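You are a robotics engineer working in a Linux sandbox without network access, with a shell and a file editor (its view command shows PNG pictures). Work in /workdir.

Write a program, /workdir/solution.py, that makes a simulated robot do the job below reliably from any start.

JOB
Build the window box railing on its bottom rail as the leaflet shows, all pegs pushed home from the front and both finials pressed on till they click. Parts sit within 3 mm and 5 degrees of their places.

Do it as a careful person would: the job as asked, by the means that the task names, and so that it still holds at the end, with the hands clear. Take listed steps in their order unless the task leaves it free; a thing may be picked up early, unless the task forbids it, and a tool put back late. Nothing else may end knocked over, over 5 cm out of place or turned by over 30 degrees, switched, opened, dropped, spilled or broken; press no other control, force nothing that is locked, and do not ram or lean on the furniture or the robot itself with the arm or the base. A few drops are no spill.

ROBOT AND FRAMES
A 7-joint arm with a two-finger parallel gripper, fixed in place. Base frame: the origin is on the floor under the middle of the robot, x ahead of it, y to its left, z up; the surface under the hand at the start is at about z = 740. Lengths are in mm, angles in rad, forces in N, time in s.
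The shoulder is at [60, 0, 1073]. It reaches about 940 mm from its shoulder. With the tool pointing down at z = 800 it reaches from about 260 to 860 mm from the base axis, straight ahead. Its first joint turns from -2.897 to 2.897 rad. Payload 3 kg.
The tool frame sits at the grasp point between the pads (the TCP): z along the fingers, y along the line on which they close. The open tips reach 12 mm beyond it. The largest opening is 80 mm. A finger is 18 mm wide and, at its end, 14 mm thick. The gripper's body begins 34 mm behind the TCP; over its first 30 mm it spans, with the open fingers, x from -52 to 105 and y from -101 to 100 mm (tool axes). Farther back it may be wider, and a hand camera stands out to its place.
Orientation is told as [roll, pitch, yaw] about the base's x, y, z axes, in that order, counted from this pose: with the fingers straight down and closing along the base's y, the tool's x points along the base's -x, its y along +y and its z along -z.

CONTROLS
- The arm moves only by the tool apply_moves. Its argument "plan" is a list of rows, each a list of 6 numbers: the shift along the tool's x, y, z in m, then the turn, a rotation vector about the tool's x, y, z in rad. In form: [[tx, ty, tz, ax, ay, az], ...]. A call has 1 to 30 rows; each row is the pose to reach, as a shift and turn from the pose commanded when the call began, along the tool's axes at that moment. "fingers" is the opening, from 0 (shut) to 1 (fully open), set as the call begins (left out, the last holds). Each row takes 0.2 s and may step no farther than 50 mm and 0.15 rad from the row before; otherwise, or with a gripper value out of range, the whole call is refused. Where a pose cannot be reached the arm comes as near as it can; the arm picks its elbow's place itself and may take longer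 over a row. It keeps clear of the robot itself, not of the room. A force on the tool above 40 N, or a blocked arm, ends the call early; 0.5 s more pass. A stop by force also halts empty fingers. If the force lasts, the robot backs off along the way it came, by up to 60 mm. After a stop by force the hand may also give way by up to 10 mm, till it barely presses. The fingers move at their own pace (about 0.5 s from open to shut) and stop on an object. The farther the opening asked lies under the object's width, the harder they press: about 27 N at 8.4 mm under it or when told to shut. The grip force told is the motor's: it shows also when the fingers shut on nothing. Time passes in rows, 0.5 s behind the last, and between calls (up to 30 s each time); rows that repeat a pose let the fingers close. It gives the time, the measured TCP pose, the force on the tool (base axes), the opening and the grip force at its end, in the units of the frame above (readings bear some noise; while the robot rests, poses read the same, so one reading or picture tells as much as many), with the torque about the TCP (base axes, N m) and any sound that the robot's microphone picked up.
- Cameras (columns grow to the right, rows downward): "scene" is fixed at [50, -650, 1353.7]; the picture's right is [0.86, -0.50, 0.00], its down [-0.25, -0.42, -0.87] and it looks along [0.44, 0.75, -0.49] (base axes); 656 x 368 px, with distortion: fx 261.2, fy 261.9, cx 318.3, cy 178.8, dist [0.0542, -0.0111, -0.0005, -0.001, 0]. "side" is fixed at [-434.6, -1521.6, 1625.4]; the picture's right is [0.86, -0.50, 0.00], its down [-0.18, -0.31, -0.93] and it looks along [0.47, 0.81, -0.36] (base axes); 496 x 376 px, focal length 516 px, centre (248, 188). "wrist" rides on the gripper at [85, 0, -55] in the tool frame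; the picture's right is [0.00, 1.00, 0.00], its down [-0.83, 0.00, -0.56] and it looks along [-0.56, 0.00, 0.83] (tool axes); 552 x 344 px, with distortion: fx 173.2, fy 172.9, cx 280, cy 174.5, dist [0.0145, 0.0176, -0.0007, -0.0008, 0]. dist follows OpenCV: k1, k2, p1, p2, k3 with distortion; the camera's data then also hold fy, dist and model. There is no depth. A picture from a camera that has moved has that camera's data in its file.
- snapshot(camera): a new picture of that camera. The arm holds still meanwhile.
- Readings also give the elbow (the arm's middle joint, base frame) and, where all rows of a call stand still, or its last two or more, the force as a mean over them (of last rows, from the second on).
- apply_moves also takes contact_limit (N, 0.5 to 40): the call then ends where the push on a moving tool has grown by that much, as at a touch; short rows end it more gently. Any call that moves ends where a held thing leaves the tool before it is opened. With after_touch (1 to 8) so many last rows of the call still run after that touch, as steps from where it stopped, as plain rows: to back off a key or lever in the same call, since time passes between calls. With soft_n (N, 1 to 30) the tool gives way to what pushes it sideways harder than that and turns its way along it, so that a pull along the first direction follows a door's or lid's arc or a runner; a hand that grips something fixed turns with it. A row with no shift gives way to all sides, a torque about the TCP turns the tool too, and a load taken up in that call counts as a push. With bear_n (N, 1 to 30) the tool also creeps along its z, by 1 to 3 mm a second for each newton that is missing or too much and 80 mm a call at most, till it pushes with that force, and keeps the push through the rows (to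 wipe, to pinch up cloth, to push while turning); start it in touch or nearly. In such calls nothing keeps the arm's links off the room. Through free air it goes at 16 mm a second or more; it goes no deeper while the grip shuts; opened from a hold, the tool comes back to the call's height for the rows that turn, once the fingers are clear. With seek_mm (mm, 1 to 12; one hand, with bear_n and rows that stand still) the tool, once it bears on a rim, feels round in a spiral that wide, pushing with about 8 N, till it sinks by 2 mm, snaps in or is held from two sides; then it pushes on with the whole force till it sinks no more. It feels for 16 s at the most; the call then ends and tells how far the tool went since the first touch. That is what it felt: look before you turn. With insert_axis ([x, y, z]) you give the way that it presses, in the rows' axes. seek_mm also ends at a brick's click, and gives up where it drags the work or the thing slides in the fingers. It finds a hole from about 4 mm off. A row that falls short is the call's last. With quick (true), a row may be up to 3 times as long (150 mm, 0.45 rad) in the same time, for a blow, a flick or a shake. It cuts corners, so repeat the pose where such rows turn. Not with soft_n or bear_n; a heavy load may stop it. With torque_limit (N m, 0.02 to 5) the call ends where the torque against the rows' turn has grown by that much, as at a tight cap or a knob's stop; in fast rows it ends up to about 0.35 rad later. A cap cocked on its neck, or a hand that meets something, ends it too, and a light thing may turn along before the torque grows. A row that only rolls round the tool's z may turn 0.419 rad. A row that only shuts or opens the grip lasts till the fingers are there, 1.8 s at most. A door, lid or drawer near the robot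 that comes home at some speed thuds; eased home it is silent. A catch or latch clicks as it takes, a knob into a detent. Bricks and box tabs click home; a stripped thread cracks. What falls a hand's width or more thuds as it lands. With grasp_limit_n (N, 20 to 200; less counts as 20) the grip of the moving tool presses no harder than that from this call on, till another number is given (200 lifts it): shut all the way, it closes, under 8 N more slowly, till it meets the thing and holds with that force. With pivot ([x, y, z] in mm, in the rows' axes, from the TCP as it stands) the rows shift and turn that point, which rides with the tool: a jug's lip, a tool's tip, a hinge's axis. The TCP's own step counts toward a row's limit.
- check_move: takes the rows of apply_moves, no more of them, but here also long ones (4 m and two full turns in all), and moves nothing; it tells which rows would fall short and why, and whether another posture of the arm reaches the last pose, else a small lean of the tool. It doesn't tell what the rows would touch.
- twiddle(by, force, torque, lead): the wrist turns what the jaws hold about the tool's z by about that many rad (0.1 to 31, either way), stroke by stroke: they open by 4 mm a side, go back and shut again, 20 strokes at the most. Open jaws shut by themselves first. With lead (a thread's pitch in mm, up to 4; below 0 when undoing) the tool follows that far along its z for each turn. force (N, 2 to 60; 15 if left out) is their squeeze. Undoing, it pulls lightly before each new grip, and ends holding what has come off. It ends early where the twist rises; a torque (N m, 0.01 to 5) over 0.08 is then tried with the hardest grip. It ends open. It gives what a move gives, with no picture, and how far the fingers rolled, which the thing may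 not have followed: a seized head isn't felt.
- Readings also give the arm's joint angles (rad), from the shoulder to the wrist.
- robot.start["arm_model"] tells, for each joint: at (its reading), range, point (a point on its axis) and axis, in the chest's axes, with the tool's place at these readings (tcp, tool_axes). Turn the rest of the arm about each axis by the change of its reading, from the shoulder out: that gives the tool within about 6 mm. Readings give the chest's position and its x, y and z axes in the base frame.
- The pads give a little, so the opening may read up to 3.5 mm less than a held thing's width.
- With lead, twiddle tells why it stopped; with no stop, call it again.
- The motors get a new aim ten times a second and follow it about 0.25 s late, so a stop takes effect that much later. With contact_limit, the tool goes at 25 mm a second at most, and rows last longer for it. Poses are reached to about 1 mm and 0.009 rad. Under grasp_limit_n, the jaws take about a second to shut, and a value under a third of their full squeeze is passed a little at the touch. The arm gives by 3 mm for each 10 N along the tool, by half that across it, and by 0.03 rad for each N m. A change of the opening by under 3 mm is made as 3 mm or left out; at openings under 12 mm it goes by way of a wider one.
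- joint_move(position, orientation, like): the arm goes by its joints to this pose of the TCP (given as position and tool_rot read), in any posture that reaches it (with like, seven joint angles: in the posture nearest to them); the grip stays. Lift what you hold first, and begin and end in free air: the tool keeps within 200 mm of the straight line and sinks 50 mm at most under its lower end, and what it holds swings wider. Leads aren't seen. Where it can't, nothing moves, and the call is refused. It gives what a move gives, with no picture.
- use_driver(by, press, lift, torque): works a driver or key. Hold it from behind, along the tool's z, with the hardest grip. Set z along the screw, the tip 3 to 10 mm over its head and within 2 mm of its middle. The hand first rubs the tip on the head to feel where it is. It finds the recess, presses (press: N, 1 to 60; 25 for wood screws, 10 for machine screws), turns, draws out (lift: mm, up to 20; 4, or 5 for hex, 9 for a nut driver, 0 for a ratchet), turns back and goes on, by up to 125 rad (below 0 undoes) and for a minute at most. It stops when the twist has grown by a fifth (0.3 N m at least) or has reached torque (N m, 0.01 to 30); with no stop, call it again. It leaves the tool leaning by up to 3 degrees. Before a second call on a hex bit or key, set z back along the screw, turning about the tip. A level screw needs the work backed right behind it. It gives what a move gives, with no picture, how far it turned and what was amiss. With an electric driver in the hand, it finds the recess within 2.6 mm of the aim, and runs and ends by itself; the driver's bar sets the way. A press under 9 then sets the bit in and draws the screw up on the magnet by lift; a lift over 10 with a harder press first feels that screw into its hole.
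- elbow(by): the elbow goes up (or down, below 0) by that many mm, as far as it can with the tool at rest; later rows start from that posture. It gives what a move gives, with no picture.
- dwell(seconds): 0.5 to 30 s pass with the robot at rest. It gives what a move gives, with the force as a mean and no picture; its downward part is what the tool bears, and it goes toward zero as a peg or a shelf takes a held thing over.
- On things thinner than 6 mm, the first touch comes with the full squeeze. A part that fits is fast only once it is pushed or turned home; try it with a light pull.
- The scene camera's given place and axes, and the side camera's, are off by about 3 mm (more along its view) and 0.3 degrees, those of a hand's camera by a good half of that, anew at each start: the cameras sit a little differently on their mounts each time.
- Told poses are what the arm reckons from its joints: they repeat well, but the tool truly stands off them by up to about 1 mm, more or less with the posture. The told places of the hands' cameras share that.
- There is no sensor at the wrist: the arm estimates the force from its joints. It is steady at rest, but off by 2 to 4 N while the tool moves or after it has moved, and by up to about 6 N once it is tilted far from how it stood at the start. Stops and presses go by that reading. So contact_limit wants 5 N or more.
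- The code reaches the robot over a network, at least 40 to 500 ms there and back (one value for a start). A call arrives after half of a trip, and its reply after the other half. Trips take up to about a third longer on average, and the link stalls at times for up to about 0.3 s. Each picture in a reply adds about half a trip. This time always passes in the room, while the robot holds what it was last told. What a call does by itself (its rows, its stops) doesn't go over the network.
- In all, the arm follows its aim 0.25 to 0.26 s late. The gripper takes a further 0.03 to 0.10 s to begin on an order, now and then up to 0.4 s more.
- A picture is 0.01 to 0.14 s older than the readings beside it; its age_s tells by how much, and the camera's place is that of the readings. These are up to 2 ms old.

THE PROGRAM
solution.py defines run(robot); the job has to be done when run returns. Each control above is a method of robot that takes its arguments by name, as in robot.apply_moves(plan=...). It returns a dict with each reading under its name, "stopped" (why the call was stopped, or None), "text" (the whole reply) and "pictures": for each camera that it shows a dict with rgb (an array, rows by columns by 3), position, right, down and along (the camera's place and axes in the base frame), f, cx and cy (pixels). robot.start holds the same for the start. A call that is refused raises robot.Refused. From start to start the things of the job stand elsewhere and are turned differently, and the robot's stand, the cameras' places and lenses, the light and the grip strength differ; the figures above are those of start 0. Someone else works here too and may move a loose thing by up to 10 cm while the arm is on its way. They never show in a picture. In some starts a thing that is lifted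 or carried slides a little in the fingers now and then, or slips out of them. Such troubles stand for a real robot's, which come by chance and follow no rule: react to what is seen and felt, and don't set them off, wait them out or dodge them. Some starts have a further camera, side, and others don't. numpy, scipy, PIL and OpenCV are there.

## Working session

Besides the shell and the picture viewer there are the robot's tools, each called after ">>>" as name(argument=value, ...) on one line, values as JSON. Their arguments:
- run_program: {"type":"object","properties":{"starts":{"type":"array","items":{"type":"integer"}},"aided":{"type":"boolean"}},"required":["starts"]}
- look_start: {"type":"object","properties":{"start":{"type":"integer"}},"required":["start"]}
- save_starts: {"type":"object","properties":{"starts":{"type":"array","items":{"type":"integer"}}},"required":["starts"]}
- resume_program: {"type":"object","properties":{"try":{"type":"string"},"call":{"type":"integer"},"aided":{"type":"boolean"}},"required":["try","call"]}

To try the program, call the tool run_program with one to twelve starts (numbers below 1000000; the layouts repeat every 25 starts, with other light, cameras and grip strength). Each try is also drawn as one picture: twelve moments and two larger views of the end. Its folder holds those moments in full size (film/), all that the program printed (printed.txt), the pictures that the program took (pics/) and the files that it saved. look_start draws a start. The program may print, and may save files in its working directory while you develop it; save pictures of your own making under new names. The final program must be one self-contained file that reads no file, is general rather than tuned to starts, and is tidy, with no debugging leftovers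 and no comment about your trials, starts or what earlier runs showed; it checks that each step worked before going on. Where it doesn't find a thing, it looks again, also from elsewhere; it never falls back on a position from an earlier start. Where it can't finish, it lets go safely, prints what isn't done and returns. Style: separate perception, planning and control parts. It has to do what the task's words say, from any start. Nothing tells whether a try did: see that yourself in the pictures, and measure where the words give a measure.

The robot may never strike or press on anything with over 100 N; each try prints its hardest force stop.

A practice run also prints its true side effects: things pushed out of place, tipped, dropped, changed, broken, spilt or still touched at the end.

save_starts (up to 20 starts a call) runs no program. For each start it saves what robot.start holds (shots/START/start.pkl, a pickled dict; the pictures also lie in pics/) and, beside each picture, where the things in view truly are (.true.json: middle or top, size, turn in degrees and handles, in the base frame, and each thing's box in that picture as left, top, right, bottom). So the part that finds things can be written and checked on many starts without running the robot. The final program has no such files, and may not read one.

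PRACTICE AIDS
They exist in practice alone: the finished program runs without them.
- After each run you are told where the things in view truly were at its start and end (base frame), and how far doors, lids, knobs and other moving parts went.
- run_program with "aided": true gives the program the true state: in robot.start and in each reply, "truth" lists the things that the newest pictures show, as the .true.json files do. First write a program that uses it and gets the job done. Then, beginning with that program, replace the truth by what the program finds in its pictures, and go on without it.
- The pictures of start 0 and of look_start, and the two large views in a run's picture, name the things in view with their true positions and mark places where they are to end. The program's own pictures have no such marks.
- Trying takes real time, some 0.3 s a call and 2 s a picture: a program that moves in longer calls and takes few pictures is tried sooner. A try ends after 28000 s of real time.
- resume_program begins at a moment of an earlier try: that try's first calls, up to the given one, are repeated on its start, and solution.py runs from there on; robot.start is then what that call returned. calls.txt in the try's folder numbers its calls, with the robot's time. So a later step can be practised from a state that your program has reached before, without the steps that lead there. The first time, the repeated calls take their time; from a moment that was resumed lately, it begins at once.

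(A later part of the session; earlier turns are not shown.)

View /workdir/v/a.png

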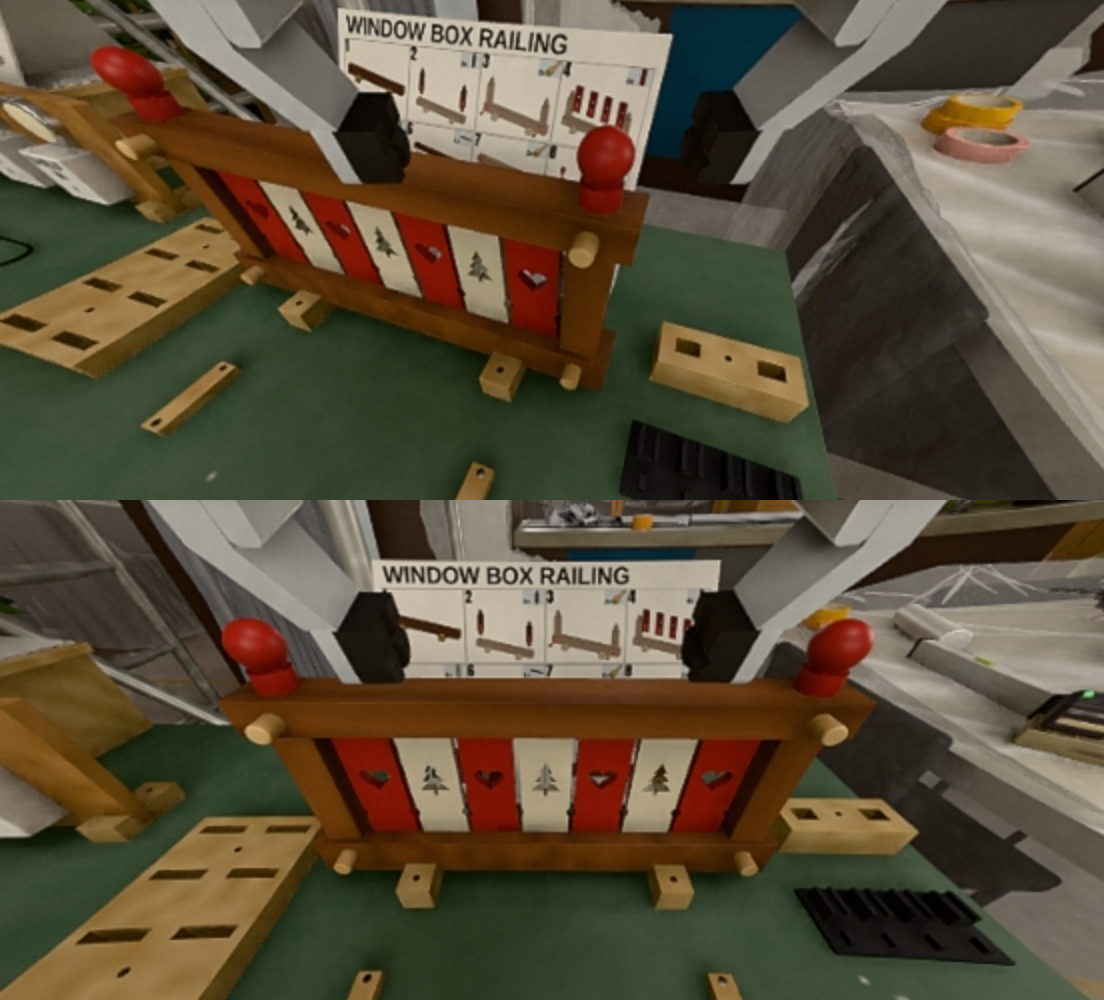

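```bash
cd /workdir; sed -n 1,26p src/a_geometry.py; cat src/c_perception.py | sed -n 1,566p
```

```text
"""Build the window box railing on its bottom rail, in the order of the leaflet.

The file has five parts: geometry (poses and solids), models (the kit, the bench and the
hand), perception, planning and control. Lengths are in mm, angles in rad, and a pose is a
4 x 4 matrix.
"""
import itertools
from collections import Counter
from contextlib import contextmanager, suppress
from dataclasses import dataclass, field
from functools import lru_cache

import cv2
import numpy as np
from scipy import linalg, ndimage
from scipy.sparse.csgraph import dijkstra
from scipy.spatial.transform import Rotation

# ======================================================================================
# GEOMETRY
# ======================================================================================

X, Y, Z = np.eye(3)
DEG = np.pi / 180


# ======================================================================================
# PERCEPTION
# ======================================================================================

# How each material looks under neutral light: its tint (red less green, green less blue) at some
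# levels of brightness, the spread of that tint, and the mean and spread of its brightness.
COLOURS = {
    OTHER: ({0: (3, 2), 255: (1, 2)}, (13, 14), (110, 70)),
    GREEN: ({0: (-8, 9), 25: (-17, 15), 55: (-22, 15), 120: (-27, 13)}, (4.5, 4.5), (60, 32)),
    BROWN: ({0: (10, 0), 24: (25, 20), 55: (39, 33), 110: (41, 19)}, (6, 8), (52, 27)),
    TAN: ({10: (13, 12), 35: (16, 33), 80: (22, 39), 200: (29, 50)}, (5, 6.5), (105, 52)),
    RED: ({0: (18, 0), 38: (77, 10), 60: (104, 10), 110: (116, 1)}, (15, 6), (50, 32)),
    CREAM: ({40: (8, 17), 220: (6, 22)}, (4, 4), (135, 58)),
    BLACK: ({0: (0, 0), 40: (-2, -4)}, (4.5, 5), (10, 15)),
    PAPER: ({0: (4, 4), 220: (0, 3)}, (4.5, 4.5), (180, 60)),
}
BURNT = 242
MOST_GAIN = 3.0
EDGE_NOISE, SWELLING = 0.6, 0.3
EDGE_WORTH = 20.0


def colour_mixtures():
    """The share of each pure colour in the look of each material: shade, holes and print."""
    shares = 0.9 * np.eye(HAND + 1, len(COLOURS))
    shares[:, [OTHER, BLACK]] += 0.06, 0.04
    shares[PAPER, [PAPER, BROWN, TAN, RED]] = 0.65, 0.12, 0.08, 0.05
    shares[OTHER, [OTHER, PAPER, TAN, BROWN]] = 0.55, 0.2, 0.1, 0.05
    return shares


def camera_traits(rgb):
    """The tint that a camera gives to white and grey things, and its exposure where that is unusual."""
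    pixels = np.asarray(rgb, np.float32).reshape(-1, 3)
    tints, (red, green, blue) = -np.diff(pixels), pixels.T
    pale = (abs(green - 180) < 60) & (abs(tints) < 26).all(1)
    bench = green[(2 * green - red - blue > 0.17 * green + 2) & (red < 1.12 * green) & (blue < green)]
    level = np.median(bench) if len(bench) > 500 else 75.0
    return np.r_[np.median(tints[pale], 0) if pale.any() else (0, 0), (level / np.clip(level, 45, 110)) ** 1.5]


def material_likelihoods(rgb, tint, exposure):
    """For each material, how well it accounts for each pixel's colour (log likelihood).

    A channel that is burnt out is taken to be as bright as the material would have it, and tells less.
    """
    seen, burnt, pure = rgb.reshape(-1, 3).T / exposure, rgb.reshape(-1, 3).T > BURNT, []
    for knots, spreads, (mean, spread) in map(COLOURS.get, sorted(COLOURS)):
        def typical(brightness):
            return np.array([np.interp(brightness, list(knots), levels) + cast * np.minimum(brightness / 100, 1)
                             for levels, cast in zip(zip(*knots.values()), tint)])

        red, green, blue = seen
        blue = np.maximum(blue, burnt[2] * (mean - (1, 2) @ typical(mean) / 3))
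        for _ in range(3 if exposure > 1 else 1):
            red_less_green, green_less_blue = typical((red + green + blue) / 3)
            green = np.maximum(seen[1], burnt[1] * (blue + green_less_blue))
            red = np.maximum(seen[0], burnt[0] * (green + red_less_green))
        brightness, widths = (red + green + blue) / 3, np.c_[[*spreads, spread]]
        errors = np.vstack([(red - green, green - blue) - typical(brightness), brightness - mean]) / widths
        widths = np.where(burnt, np.sqrt(widths * np.c_[[13, 14, 70]]), widths)
        pure.append(np.exp(-0.5 * np.square(errors).sum(0)) / widths.prod(0))
    return np.log(colour_mixtures() @ np.array(pure) + 1e-8).astype(np.float32)


@dataclass(eq=False)
class Body:
    """A shape at a pose."""
    shape: Shape
    pose: np.ndarray


@dataclass(eq=False)
class Part(Body):
    """A part of the kit, where it is believed to be."""
    kind: Kind
    built: bool = False


FIXED = [Body(shape, np.eye(4)) for shape in FIXTURES]


@lru_cache
def pixel_rays(size, focal, centre, distortion):
    """The ray through each pixel of a camera, in its own axes and scaled to a depth of one."""
    pixels = np.stack(np.meshgrid(*map(np.arange, size)), -1).reshape(-1, 1, 2)
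    flat = cv2.undistortPointsIter((pixels - np.array(centre)) / focal, np.eye(3), np.array(distortion),
                                   None, None, (3, 30, 1e-6))
    return np.c_[flat[:, 0], np.ones(len(flat))]


class View:
    """One picture with its camera; hand lists the bodies of the gripper that hide a part of it."""

    def __init__(self, picture, hand=(), traits=None):
        rgb = np.asarray(picture["rgb"], np.float32)
        *tint, exposure = camera_traits(rgb) if traits is None else traits
        self.rgb = rgb / np.float32(exposure ** 0.5)
        self.size = self.rgb.shape[1::-1]
        self.focal = picture["f"], picture.get("fy", picture["f"])
        self.centre = picture["cx"] - 0.5, picture["cy"] - 0.5
        self.distortion = tuple(map(float, picture.get("dist", np.zeros(5))))
        axes = np.array([picture["right"], picture["down"], picture["along"]]).T
        self.pose = pose(Rotation.from_matrix(axes).as_matrix(), picture["position"])
        self.hand = list(hand)
        self.likelihood = material_likelihoods(rgb, tint, exposure)

    @property
    def eye(self):
        return self.pose[:3, 3]

    def reframe(self, frame):
        """Tell the camera's place in another frame, given that frame's pose in the present one."""
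        for item in [self] + self.hand:
            item.pose = inverse(frame) @ item.pose

    def project(self, points):
        """Pixels and depths of points."""
        local = (points - self.eye) @ self.pose[:3, :3]
        depth = local[..., 2]
        x, y = (np.clip(local[..., k] / np.maximum(depth, 1e-3), -4, 4) for k in (0, 1))
        k1, k2, p1, p2, k3 = self.distortion
        r2 = np.minimum(x * x + y * y, 4.5)
        gain = 1 + r2 * (k1 + r2 * (k2 + r2 * k3)) + 2 * (p1 * y + p2 * x)
        return np.stack([x * gain + p2 * r2, y * gain + p1 * r2], -1) * self.focal + self.centre, depth

    def rays(self, numbers=slice(None)):
        """The rays through the pixels with these numbers."""
        return pixel_rays(self.size, self.focal, self.centre, self.distortion)[numbers] @ self.pose[:3, :3].T

    def holds(self, pixels, border=0):
        x, y = pixels[..., 0], pixels[..., 1]
        return (x >= border) & (y >= border) & (x <= self.size[0] - 1 - border) & (y <= self.size[1] - 1 - border)

    def pixels_round(self, body):
        """The numbers of the pixels in a box that holds all of the body's picture."""
        pixels, depth = self.project(place(body.pose, body.shape.bounds.points))
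        if depth.max() < 20:
            return np.zeros(0, int)
        pixels = pixels[depth >= 20]
        low = np.clip(pixels.min(0) - 12, 0, self.size).astype(int)
        high = np.clip(pixels.max(0) + 12, 0, self.size).astype(int)
        return (np.arange(low[1], high[1])[:, None] * self.size[0] + np.arange(low[0], high[0])).ravel()

    def gain(self, numbers, material, instead_of):
        """How much better one material accounts for these pixels than another."""
        gain = self.likelihood[material, numbers] - self.likelihood[instead_of, numbers]
        return np.clip(gain, -MOST_GAIN, MOST_GAIN)


def cast(bodies, eye, rays):
    """What each ray meets first: its depth, its material and the number of its body."""
    depth = np.full(len(rays), np.inf)
    material, number = np.full(len(rays), OTHER), np.full(len(rays), -1)
    for k, body in enumerate(bodies):
        axes = body.pose[:3, :3]
        reach, stuff = body.shape.hit((eye - body.pose[:3, 3]) @ axes, rays @ axes)
        nearer = reach < depth
        depth[nearer], material[nearer], number[nearer] = reach[nearer], stuff[nearer], k
    return depth, material, number


def visible_edges(view, body, bodies):
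    """The edge samples of a body that the view shows, with what lies on either side."""
    points, tangents, outward, kind, material = body.shape.edges(place(inverse(body.pose), view.eye))
    points = place(body.pose, points)
    tangents, outward = tangents @ body.pose[:3, :3].T, outward @ body.pose[:3, :3].T
    pixels, depth = view.project(points)
    across = unit(cross(points - view.eye, tangents))
    across *= np.sign((across * outward).sum(1))[:, None]
    along = view.project(points + 0.1 * tangents)[0] - pixels
    normals = unit(along[:, ::-1] * [1, -1])
    normals *= np.sign((normals * (view.project(points + 0.1 * across)[0] - pixels)).sum(1))[:, None]
    keep = np.flatnonzero((depth > 20) & view.holds(pixels, 6)
                          & (np.linalg.norm(along, axis=1) * depth > 0.03 * view.focal[0]))
    rays = (points[keep] - view.eye) / depth[keep, None]
    step = across[keep] * 2.2 / view.focal[0]
    scene = [body] + [other for other in bodies if other is not body] + view.hand
    hits = cast(scene, view.eye, np.vstack([rays - step, rays, rays + step]))
    reach, stuff, number = (column.reshape(3, -1) for column in hits)
    hidden = (reach[1] < depth[keep] - 2.5) | ((number > 0) & (reach < depth[keep] - 8)).any(0) | (stuff == HAND).any(0)
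    hidden |= (kind[keep] != RIM) & (reach[2] < depth[keep] - 8)
    keep, beyond = keep[~hidden], stuff[2][~hidden]
    return dict(index=keep, points=points[keep], pixels=pixels[keep], normals=normals[keep], kind=kind[keep],
                material=material[keep], beyond=beyond, depth=depth[keep])


def find_edges(view, edges, reach):
    """For each edge sample, how many pixels outward the picture shows it, and how surely."""
    steps = np.arange(-reach - 3, reach + 3.1, 0.5)
    normals = edges["normals"][:, None]
    line = edges["pixels"][:, None] + steps[:, None] * normals
    sideways = normals[..., ::-1] * [1, -1]
    colour = sum(cv2.remap(view.rgb, (line + k * sideways).astype(np.float32), None, cv2.INTER_CUBIC,
                           borderMode=cv2.BORDER_REPLICATE) for k in (-0.8, 0, 0.8)) / 3
    slope = ndimage.gaussian_filter1d(colour, 1.2, axis=1, order=1) * 2
    strength = np.linalg.norm(slope, axis=2)
    strength[edges["kind"] == RIM] *= slope[edges["kind"] == RIM].sum(2) < 0
    peak = (strength >= np.roll(strength, 1, 1)) & (strength > np.roll(strength, -1, 1)) & (abs(steps) <= reach)
    best = (peak * strength * np.exp(-(steps / reach) ** 2)).argmax(1)
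    rows = np.arange(len(best))
    before, top, after = (strength[rows, best + k] for k in (-1, 0, 1))
    offset = steps[best] + 0.25 * (after - before) / np.maximum(2 * top - before - after, 1e-6)
    return offset, peak[rows, best] * np.clip((top - 2.5) / 10, 0, 1)


def edge_equations(view, body, bodies, reach):
    """Weighted linear equations for the twist of a body, in its own frame, that fits its edges.

    A seventh unknown is how many pixels its outline looks swollen. Also tells how well each edge
    sample already lies on an edge of the picture.
    """
    edges = visible_edges(view, body, bodies)
    if not len(edges["points"]):
        return np.zeros((0, 7)), np.zeros(0), np.zeros(0)
    offset, sure = find_edges(view, edges, reach)
    points, axes = edges["points"], body.pose[:3, :3]
    slope = np.stack([((view.project(points + 0.1 * axis)[0] - edges["pixels"]) * edges["normals"]).sum(1) / 0.1
                      for axis in axes.T], 1)
    rows = np.c_[slope, cross(place(inverse(body.pose), points), slope), edges["kind"] == OUTLINE]
    weight = np.sqrt(sure / (1 + (offset / (0.3 * reach)) ** 2)) / EDGE_NOISE
    return rows * weight[:, None], offset * weight, sure * np.exp(-(offset / (0.6 * reach)) ** 2)


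def twist_map(frame):
    """The matrix that tells a twist given in a frame as a twist in that frame's parent."""
    axes = frame[:3, :3]
    return np.block([[axes, cross(frame[:3, 3], axes.T).T], [np.zeros((3, 3)), axes]])


def fit(body, views, bodies, spread=(8.0, 8.0, 8.0, 0.2, 0.2, 0.2), frame=None, reaches=(4, 3, 2, 2, 1.5)):
    """Move a body onto its edges in the views, and tell how well each edge sample then matches.

    spread is the doubt about its pose beforehand, as a twist in the given frame (or its own).
    """
    first = body.pose
    prior = twist_map(np.eye(4) if frame is None else inverse(frame) @ first) / np.array(spread)[:, None]
    for reach in reaches:
        rows, offsets, match = map(np.concatenate, zip(*(edge_equations(view, body, bodies, reach) for view in views)))
        offsets = np.r_[offsets, -prior @ to_twist(inverse(first) @ body.pose), 0]
        system = np.vstack([rows, linalg.block_diag(prior, 1 / SWELLING)])
        body.pose = body.pose @ from_twist(np.linalg.lstsq(system, offsets, rcond=None)[0][:6])
    return match


def shown_pixels(view, body, bodies):
    """The numbers of the pixels that show a body, with its material and what lies behind it there."""
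    numbers = view.pixels_round(body)
    depth, material, _ = cast([body], view.eye, view.rays(numbers))
    numbers, depth, material = (a[np.isfinite(depth)] for a in (numbers, depth, material))
    others = [other for other in bodies if other is not body] + view.hand
    behind, backdrop, _ = cast(others, view.eye, view.rays(numbers))
    shown = (depth < behind) & (backdrop != HAND)
    return numbers[shown], material[shown], backdrop[shown]


def support(body, views, bodies, most=MOST_GAIN):
    """How much better the views' colours are accounted for with the body than without it."""
    return sum(np.minimum(view.gain(*shown_pixels(view, body, bodies)), most).sum() for view in views)


class Backdrop:
    """What the known bodies account for in some views, to score guesses at further things."""

    def __init__(self, views, bodies):
        self.views = views
        self.layers = [cast(list(bodies) + view.hand, view.eye, view.rays())[:2] for view in views]

    def add(self, body):
        for view, (depth, material) in zip(self.views, self.layers):
            numbers = view.pixels_round(body)
            reach, stuff, _ = cast([body], view.eye, view.rays(numbers))
            nearer = reach < depth[numbers]
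            depth[numbers[nearer]], material[numbers[nearer]] = reach[nearer], stuff[nearer]

    def gain(self, points, materials):
        """The gain from having these materials at these points: a mean over the views that show each."""
< truncated lines 304-311 >
..., materials, behind)
            count = count + (shown & (behind != materials))
        return total / count

    def score(self, guesses, points, materials):
        placed = points @ np.swapaxes(guesses[..., :3, :3], -1, -2) + guesses[..., None, :3, 3]
        return self.gain(placed, materials).mean(-1)

    def best_poses(self, guesses, points, materials, spread, random):
        """Breed guesses at a pose, in ever fewer families, till the points in their materials gain the most."""
        families = guesses[:, None]
        for scale, count in zip(np.geomspace(1, 0.15, 20), np.geomspace(120, 3, 20).astype(int)):
            scores = self.score(families, points, materials)
            order = np.argsort(-scores.max(1))[:count]
            best = families[order, scores.argmax(1)[order]]
            size = len(best), min(720 // count, 70), 6
            twists = random.normal(size=size) * spread * scale * random.random(size) ** 3
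            twists[:, 0] = 0
            families = best[:, None] @ from_twist(twists.reshape(-1, 6)).reshape(*size[:2], 4, 4)
        return best, scores.max(1)[order]


def random_yaws(random, count):
    return turn(np.outer(random.uniform(-np.pi, np.pi, count), Z))


def locate_bench(views, height, random):
    """A first guess at the bench's pose, from the colours of what is fixed on it, and its score."""
    points, materials = bench_pattern(FIXED + [Body(LEAFLET.shape, LEAFLET_PLACE)], 330, 200, random)
    guesses = random_yaws(random, 30000)
    bearing = np.arctan2(guesses[:, 1, 0], guesses[:, 0, 0]) + random.uniform(-0.9, 0.9, len(guesses))
    distance = random.uniform(400, 850, len(guesses))
    guesses[:, :3, 3] = np.c_[distance * np.cos(bearing), distance * np.sin(bearing), np.full(len(guesses), height)]
    backdrop = Backdrop(views, [])
    scores = np.concatenate([backdrop.score(batch, points[::3], materials[::3])
                             for batch in np.array_split(guesses, 10)])
    found, scores = backdrop.best_poses(guesses[np.argsort(-scores)[:1000]], points, materials,
                                        np.array([150, 150, 0, 0, 0, 0.4]), random)
    return found[0], scores[0]


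def bench_pattern(bodies, count, margin, random):
    """Points on top of the bench and some bodies on it, with their materials, near to where the colour changes."""
    spots = np.stack(np.meshgrid(*map(np.arange, BENCH_LOW - 9, BENCH_HIGH - 80, (3, 3)), [0.0]), -1)[:, :, 0]
    eye = np.array([0.0, 0.0, 1e5])
    depth, material, _ = cast(bodies, eye, spots.reshape(-1, 3) - eye)
    colours, width = material.reshape(spots.shape[:2]), 1 + 2 * int(margin / 3)
    near = (ndimage.maximum_filter(colours, width) != ndimage.minimum_filter(colours, width)).ravel()
    chosen = np.concatenate([random.choice(np.flatnonzero(near & (material == stuff)), share * count // 9)
                             for stuff, share in ((GREEN, 3), (BROWN, 2), (TAN, 2), (PAPER, 1), (BLACK, 1))
                             if stuff in material])
    return eye + depth[chosen, None] * (spots.reshape(-1, 3)[chosen] - eye), material[chosen]


def calibrate(views, bodies, mount=np.eye(4)):
    """Fit the views to the landmarks' edges: where the bench is, and how the camera sits on the hand.

    Each view is corrected in place. Gives the bench's pose in the frame that the views had, the
    camera's offset from its told pose, and the share of edge samples that match.
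    """
    told = [view.pose @ inverse(mount) for view in views]
    spread = np.r_[30, 30, 10, 0.002, 0.002, 0.1, [1.5] * 3, [0.004] * 3, ([0.3] * 3 + [0.001] * 3) * len(views)]
    twists = np.zeros((2 + len(views), 6))
    twists[1] = to_twist(mount)
    for reach in (7, 5, 4, 3, 2, 2, 1.5, 1.5):
        system, offsets, matches = [np.diag(1 / spread)], [-twists.ravel() / spread], []
        for (k, view), landmark in itertools.product(enumerate(views), FIXED[:len(LANDMARKS)]):
            rows, offset, match = edge_equations(view, landmark, bodies, reach)
            block = np.zeros((len(rows), 2 + len(views), 6))
            block[:, 0] = rows[:, :6]
            block[:, 1] = block[:, 2 + k] = -rows[:, :6] @ twist_map(view.pose)
            system.append(block.reshape(len(rows), spread.size))
            offsets.append(offset)
            matches.append(match)
        twists += np.linalg.lstsq(np.vstack(system), np.concatenate(offsets), rcond=None)[0].reshape(-1, 6)
        bench, mount, *errors = from_twist(twists)
        for view, first, error in zip(views, told, errors):
            view.pose = inverse(bench) @ first @ mount @ error
    for body in (body for view in views for body in view.hand):
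        body.pose = inverse(bench) @ body.pose
    return bench, mount, np.concatenate(matches).mean()


def skin_points(shape, random, count=70):
    """Points just under a shape's surface, more of them toward its ends, with their materials."""
    low, high = shape.vertices.min(0), shape.vertices.max(0)
    shares = np.where(high - low > 100, random.beta(0.5, 0.5, (90 * count, 3)), random.random((90 * count, 3)))
    points = low + shares * (high - low)
    distances = np.array([solid.distance(points) for solid in shape.solids])
    skin = np.flatnonzero(abs(distances.min(0) + 1.5) < 1.2)[:count]
    return points[skin], np.array([solid.material for solid in shape.solids])[distances.argmin(0)[skin]]


def merit(body, guess, views, bodies, reach=2.5):
    """How well the colours and edges in the views bear out a body at a pose."""
    others = [other for other in bodies if other is not body]
    body = Body(body.shape, guess)
    match = np.concatenate([edge_equations(view, body, others, reach)[2] for view in views])
    return support(body, views, others, most=1.0) + EDGE_WORTH * (match - 0.35).sum()


def settle(part, views, bodies, guesses=None):
    """Fit a part to the views, trying the poses that look much like the best of some guesses.

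    Edges alone would not turn it end for end, slide it along its length or roll it over.
    """
    def fitted(guess):
        part.pose = guess
        fit(part, views, bodies)
        return part.pose

    def best(choices, reach=2.5):
        return max(choices, key=lambda guess: merit(part, guess, views, bodies, reach))

    found, results = best([fitted(guess) for guess in ([part.pose] if guesses is None else guesses)]), []
    ends = found, found @ part.kind.end_for_end
    for guess in [end for end in ends if end[2, 2] > -0.75] or ends:
        for changes in part.kind.lookalikes:
            guess = fitted(best(guess @ changes))
        results.append(fitted(guess))
    part.pose = best(results, 1.5)


def search(kind, backdrop, bodies, random):
    """The likeliest part of a kind among what the backdrop leaves unexplained."""
    points, materials = skin_points(kind.shape, random)
    spots = np.mgrid[-320:330:9, -470:490:9, 5:100:11].reshape(3, -1).T.astype(float)
    gain = backdrop.gain(spots, kind.shape.solids[0].material)
    seeds = spots[random.choice(np.argsort(-gain)[:kind.shape.vertices.std(0).max().astype(int) * 12], 3000)]
    guesses = random_yaws(random, len(seeds)) @ np.array(kind.rests)[random.integers(len(kind.rests), size=len(seeds))]
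    guesses[:, :3, 3] = seeds - (guesses[:, :3, :3] @ random.choice(points, len(seeds))[..., None])[..., 0]
    lowest = (guesses[:, 2, :3] @ kind.shape.vertices.T).min(1)
    guesses[:, 2, 3] = np.where(random.random(len(seeds)) < 0.5, -lowest, np.maximum(guesses[:, 2, 3], -lowest))
    size = np.linalg.norm(points, axis=1).max()
    spread = np.repeat([10 + size / 4, 0.1 + 30 / size], 3)
    found, _ = backdrop.best_poses(guesses, points, materials, spread, random)
    part = Part(kind.shape, found[0], kind)
    settle(part, backdrop.views, bodies, found)
    return part


def usual_places(kind):
    """For each place that is made for a kind of part, the poses that it may have there."""
    places = [[seat.backed(distance) for distance in np.arange(0, seat.short + 1, 4)] for seat in SEATS[kind]]
    return places + [[frame] for frame in TRAY_PLACES if kind is PEG]


def likeliest(kind, guesses, views, bodies):
    """A part at the best of some poses that are each nearly right or quite wrong."""
    part = Part(kind.shape, guesses[0], kind)
    part.pose = max(guesses, key=lambda guess: merit(part, guess, views, bodies))
    fit(part, views, bodies, (1.5, 1.5, 1.5, 0.02, 0.02, 0.02), reaches=(2, 2, 1.5))
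    return part


def boards_in_rack(backdrop, bodies):
    """The boards that stand or lean in the rack, told by the colours of their tops or else by their edges."""
    top = np.mgrid[0:1, -16:17:4, 62:75:4].reshape(3, -1).T
    leans = turn(np.outer(np.arange(-4, 5, 2), DEG * Y)) @ shift(z=78)
    boards = {}
    for x, y in RACK_SLOTS:
        guesses = shift(x, y, RACK_FLOOR) @ leans
        gains = [backdrop.score(guesses, top, kind.shape.solids[0].material) for kind in (HEART, FIR)]
        if np.max(gains) > 0.1 and all(np.linalg.norm(body.pose[:2, 3] - (x, y)) > 12 for body in bodies):
            kind = (HEART, FIR)[np.max(gains, 1).argmax()]
            boards[Part(kind.shape, guesses[np.max(gains, 0).argmax()], kind)] = np.max(gains)
    bodies = bodies + list(boards)
    for board in boards:
        guesses = shift(*board.pose[:3, 3]) @ shift(*board.pose[:3, 2] * -78) @ leans
        board.pose = max(guesses, key=lambda guess: merit(board, guess, backdrop.views, bodies))
        fit(board, backdrop.views, bodies, (2.0, 2.0, 0.5, 0.02, 0.04, 0.03), reaches=(2, 1.5))
    return [board for board in sorted(boards, key=boards.get, reverse=True)
            if boards[board] > 0.6 or likeness(board, backdrop.views, bodies)[1] > 0.4]


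def find_leaflet(backdrop, bodies, random):
    """The leaflet, which stands somewhere behind the rail."""
    level = np.array([1.0, 1.0, 0.0, 0.0, 0.0, 0.003])
    guesses = LEAFLET_PLACE @ from_twist(random.normal(size=(1000, 6)) * 60 * level)
    found, _ = backdrop.best_poses(guesses, *skin_points(LEAFLET.shape, random, 200), 60 * level, random)
    leaflet = Part(LEAFLET.shape, found[0], LEAFLET)
    fit(leaflet, backdrop.views, bodies, 20 * level + 1e-4, reaches=(7, 5, 4, 3, 2, 2))
    return leaflet


def likeness(body, views, bodies):
    """How well the views bear out a body: by colour and by edges (1 each at best), and on how many pixels."""
    gains, area = [], 0
    for view in views:
        numbers, material, _ = shown_pixels(view, body, bodies)
        inner = np.isin(numbers[:, None] + np.add.outer([-1, 1], [-view.size[0], view.size[0]]).ravel(), numbers).all(1)
        gains.append(np.minimum(view.gain(numbers[inner], material[inner], OTHER), 1.0))
        area += len(numbers)
    gains = np.concatenate(gains)
    match = np.concatenate([edge_equations(view, body, bodies, 2.5)[2] for view in views])
    return gains.sum() / (len(gains) + 1), match.sum() / (len(match) + 1), area


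class Scene:
    """What is believed about the loose things on the bench."""

    def __init__(self, random):
        self.parts, self.random = [], random

    @property
    def bodies(self):
        return FIXED + self.parts

    def missing(self, kind):
        return kind.count - sum(part.kind is kind for part in self.parts)

    def update(self, views):
        """Forget what is no longer where it was, fit the rest anew and search for what is missing.

        A part that was built in is given up only if it turns up elsewhere.
        """
        for part in self.parts:
            if part.kind is not LEAFLET:
                fit(part, views, self.bodies, (0.5, 0.5, 0.5, 0.01, 0.01, 0.01), reaches=(3, 2, 1.5))
        doubted = [part for part in self.parts if part.kind is LEAFLET or self.doubts(part, views)]
        self.parts[:] = [part for part in self.parts if part not in doubted]
        backdrop, found = Backdrop(views, self.bodies), []

        def adopt(part):
            self.parts.append(part)
            backdrop.add(part)

        adopt(find_leaflet(backdrop, self.bodies, self.random))
        for board in boards_in_rack(backdrop, self.bodies):
            if self.missing(board.kind):
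                adopt(board)
        for kind in KINDS:
            for guesses in usual_places(kind):
                if self.missing(kind) and self.vacant(guesses[0]):
                    part = likeliest(kind, guesses, views, self.bodies)
                    if self.believable(part, views, strictly=True):
                        adopt(part)
            for _ in range(self.missing(kind) + 2):
                if self.missing(kind):
                    part = search(kind, backdrop, self.bodies, self.random)
                    if self.believable(part, views):
                        adopt(part)
                        found.append(part)
        for part in found if len(found) > 1 else ():
            if part.kind is not PEG:
                settle(part, views, self.bodies)
        for part in doubted:
            if part.built and self.missing(part.kind) and self.vacant(part.pose):
                self.parts.append(part)

    def vacant(self, frame):
        return all(np.linalg.norm((frame - part.pose)[:3, 3]) > 12 for part in self.parts)

    def doubts(self, part, views):
        colour, edges, area = likeness(part, views, self.bodies)
        return area > 250 and colour + edges < (0.3 if part.built else 0.9)

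    def believable(self, part, views, strictly=False):
        """Whether the views show a part; a large one that glare has paled is told by its edges."""
        colour, edges, area = likeness(part, views, self.bodies)
        least_edges = 0.67 if part.kind is PEG else 0.6 if strictly else 0.4
        shown = (colour > 0.5 + 0.2 * strictly and edges > least_edges) or (area > 3000 and edges > 0.7)
        return shown and support(part, views, self.bodies) > max(300, area) and part.pose[1, 3] < 465

    def confirm(self, part, views, doubt=1.5, widely=True):
        """Fit a part to views from close by, if need be with a wider reach; False where they do not bear it out."""
        before = part.pose
        near, wide = (doubt, (5, 4, 3, 2, 1.5), 1.05), (4 * doubt, (12, 9, 7, 5, 4, 3, 2, 1.5), 1.35)
        for spread, reaches, enough in (near, wide) if widely else (near,):
            fit(part, views, self.bodies, np.repeat([spread, spread / 50], 3), reaches=reaches)
            colour, edges, _ = likeness(part, views, self.bodies)
            sunk = place(part.pose, part.shape.vertices)[:, 2].min() < -6
            if colour > 0.2 and edges > 0.45 and colour + edges > enough and not sunk:
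                return True
            part.pose = before
        return False

    def tell_ends(self, post, view):
        """Make sure, from close by, which way round a post lies."""
        rivals = [post.pose @ flip @ roll for flip in (np.eye(4), POST.end_for_end) for roll in turns_about(Z, 4)[:2]]
        post.pose = max(rivals, key=lambda guess: merit(post, guess, [view], self.bodies, 1.5))
```

```bash
cd /workdir; cmp solution.py dev/final_v2.py && echo same
```

```text
same
```

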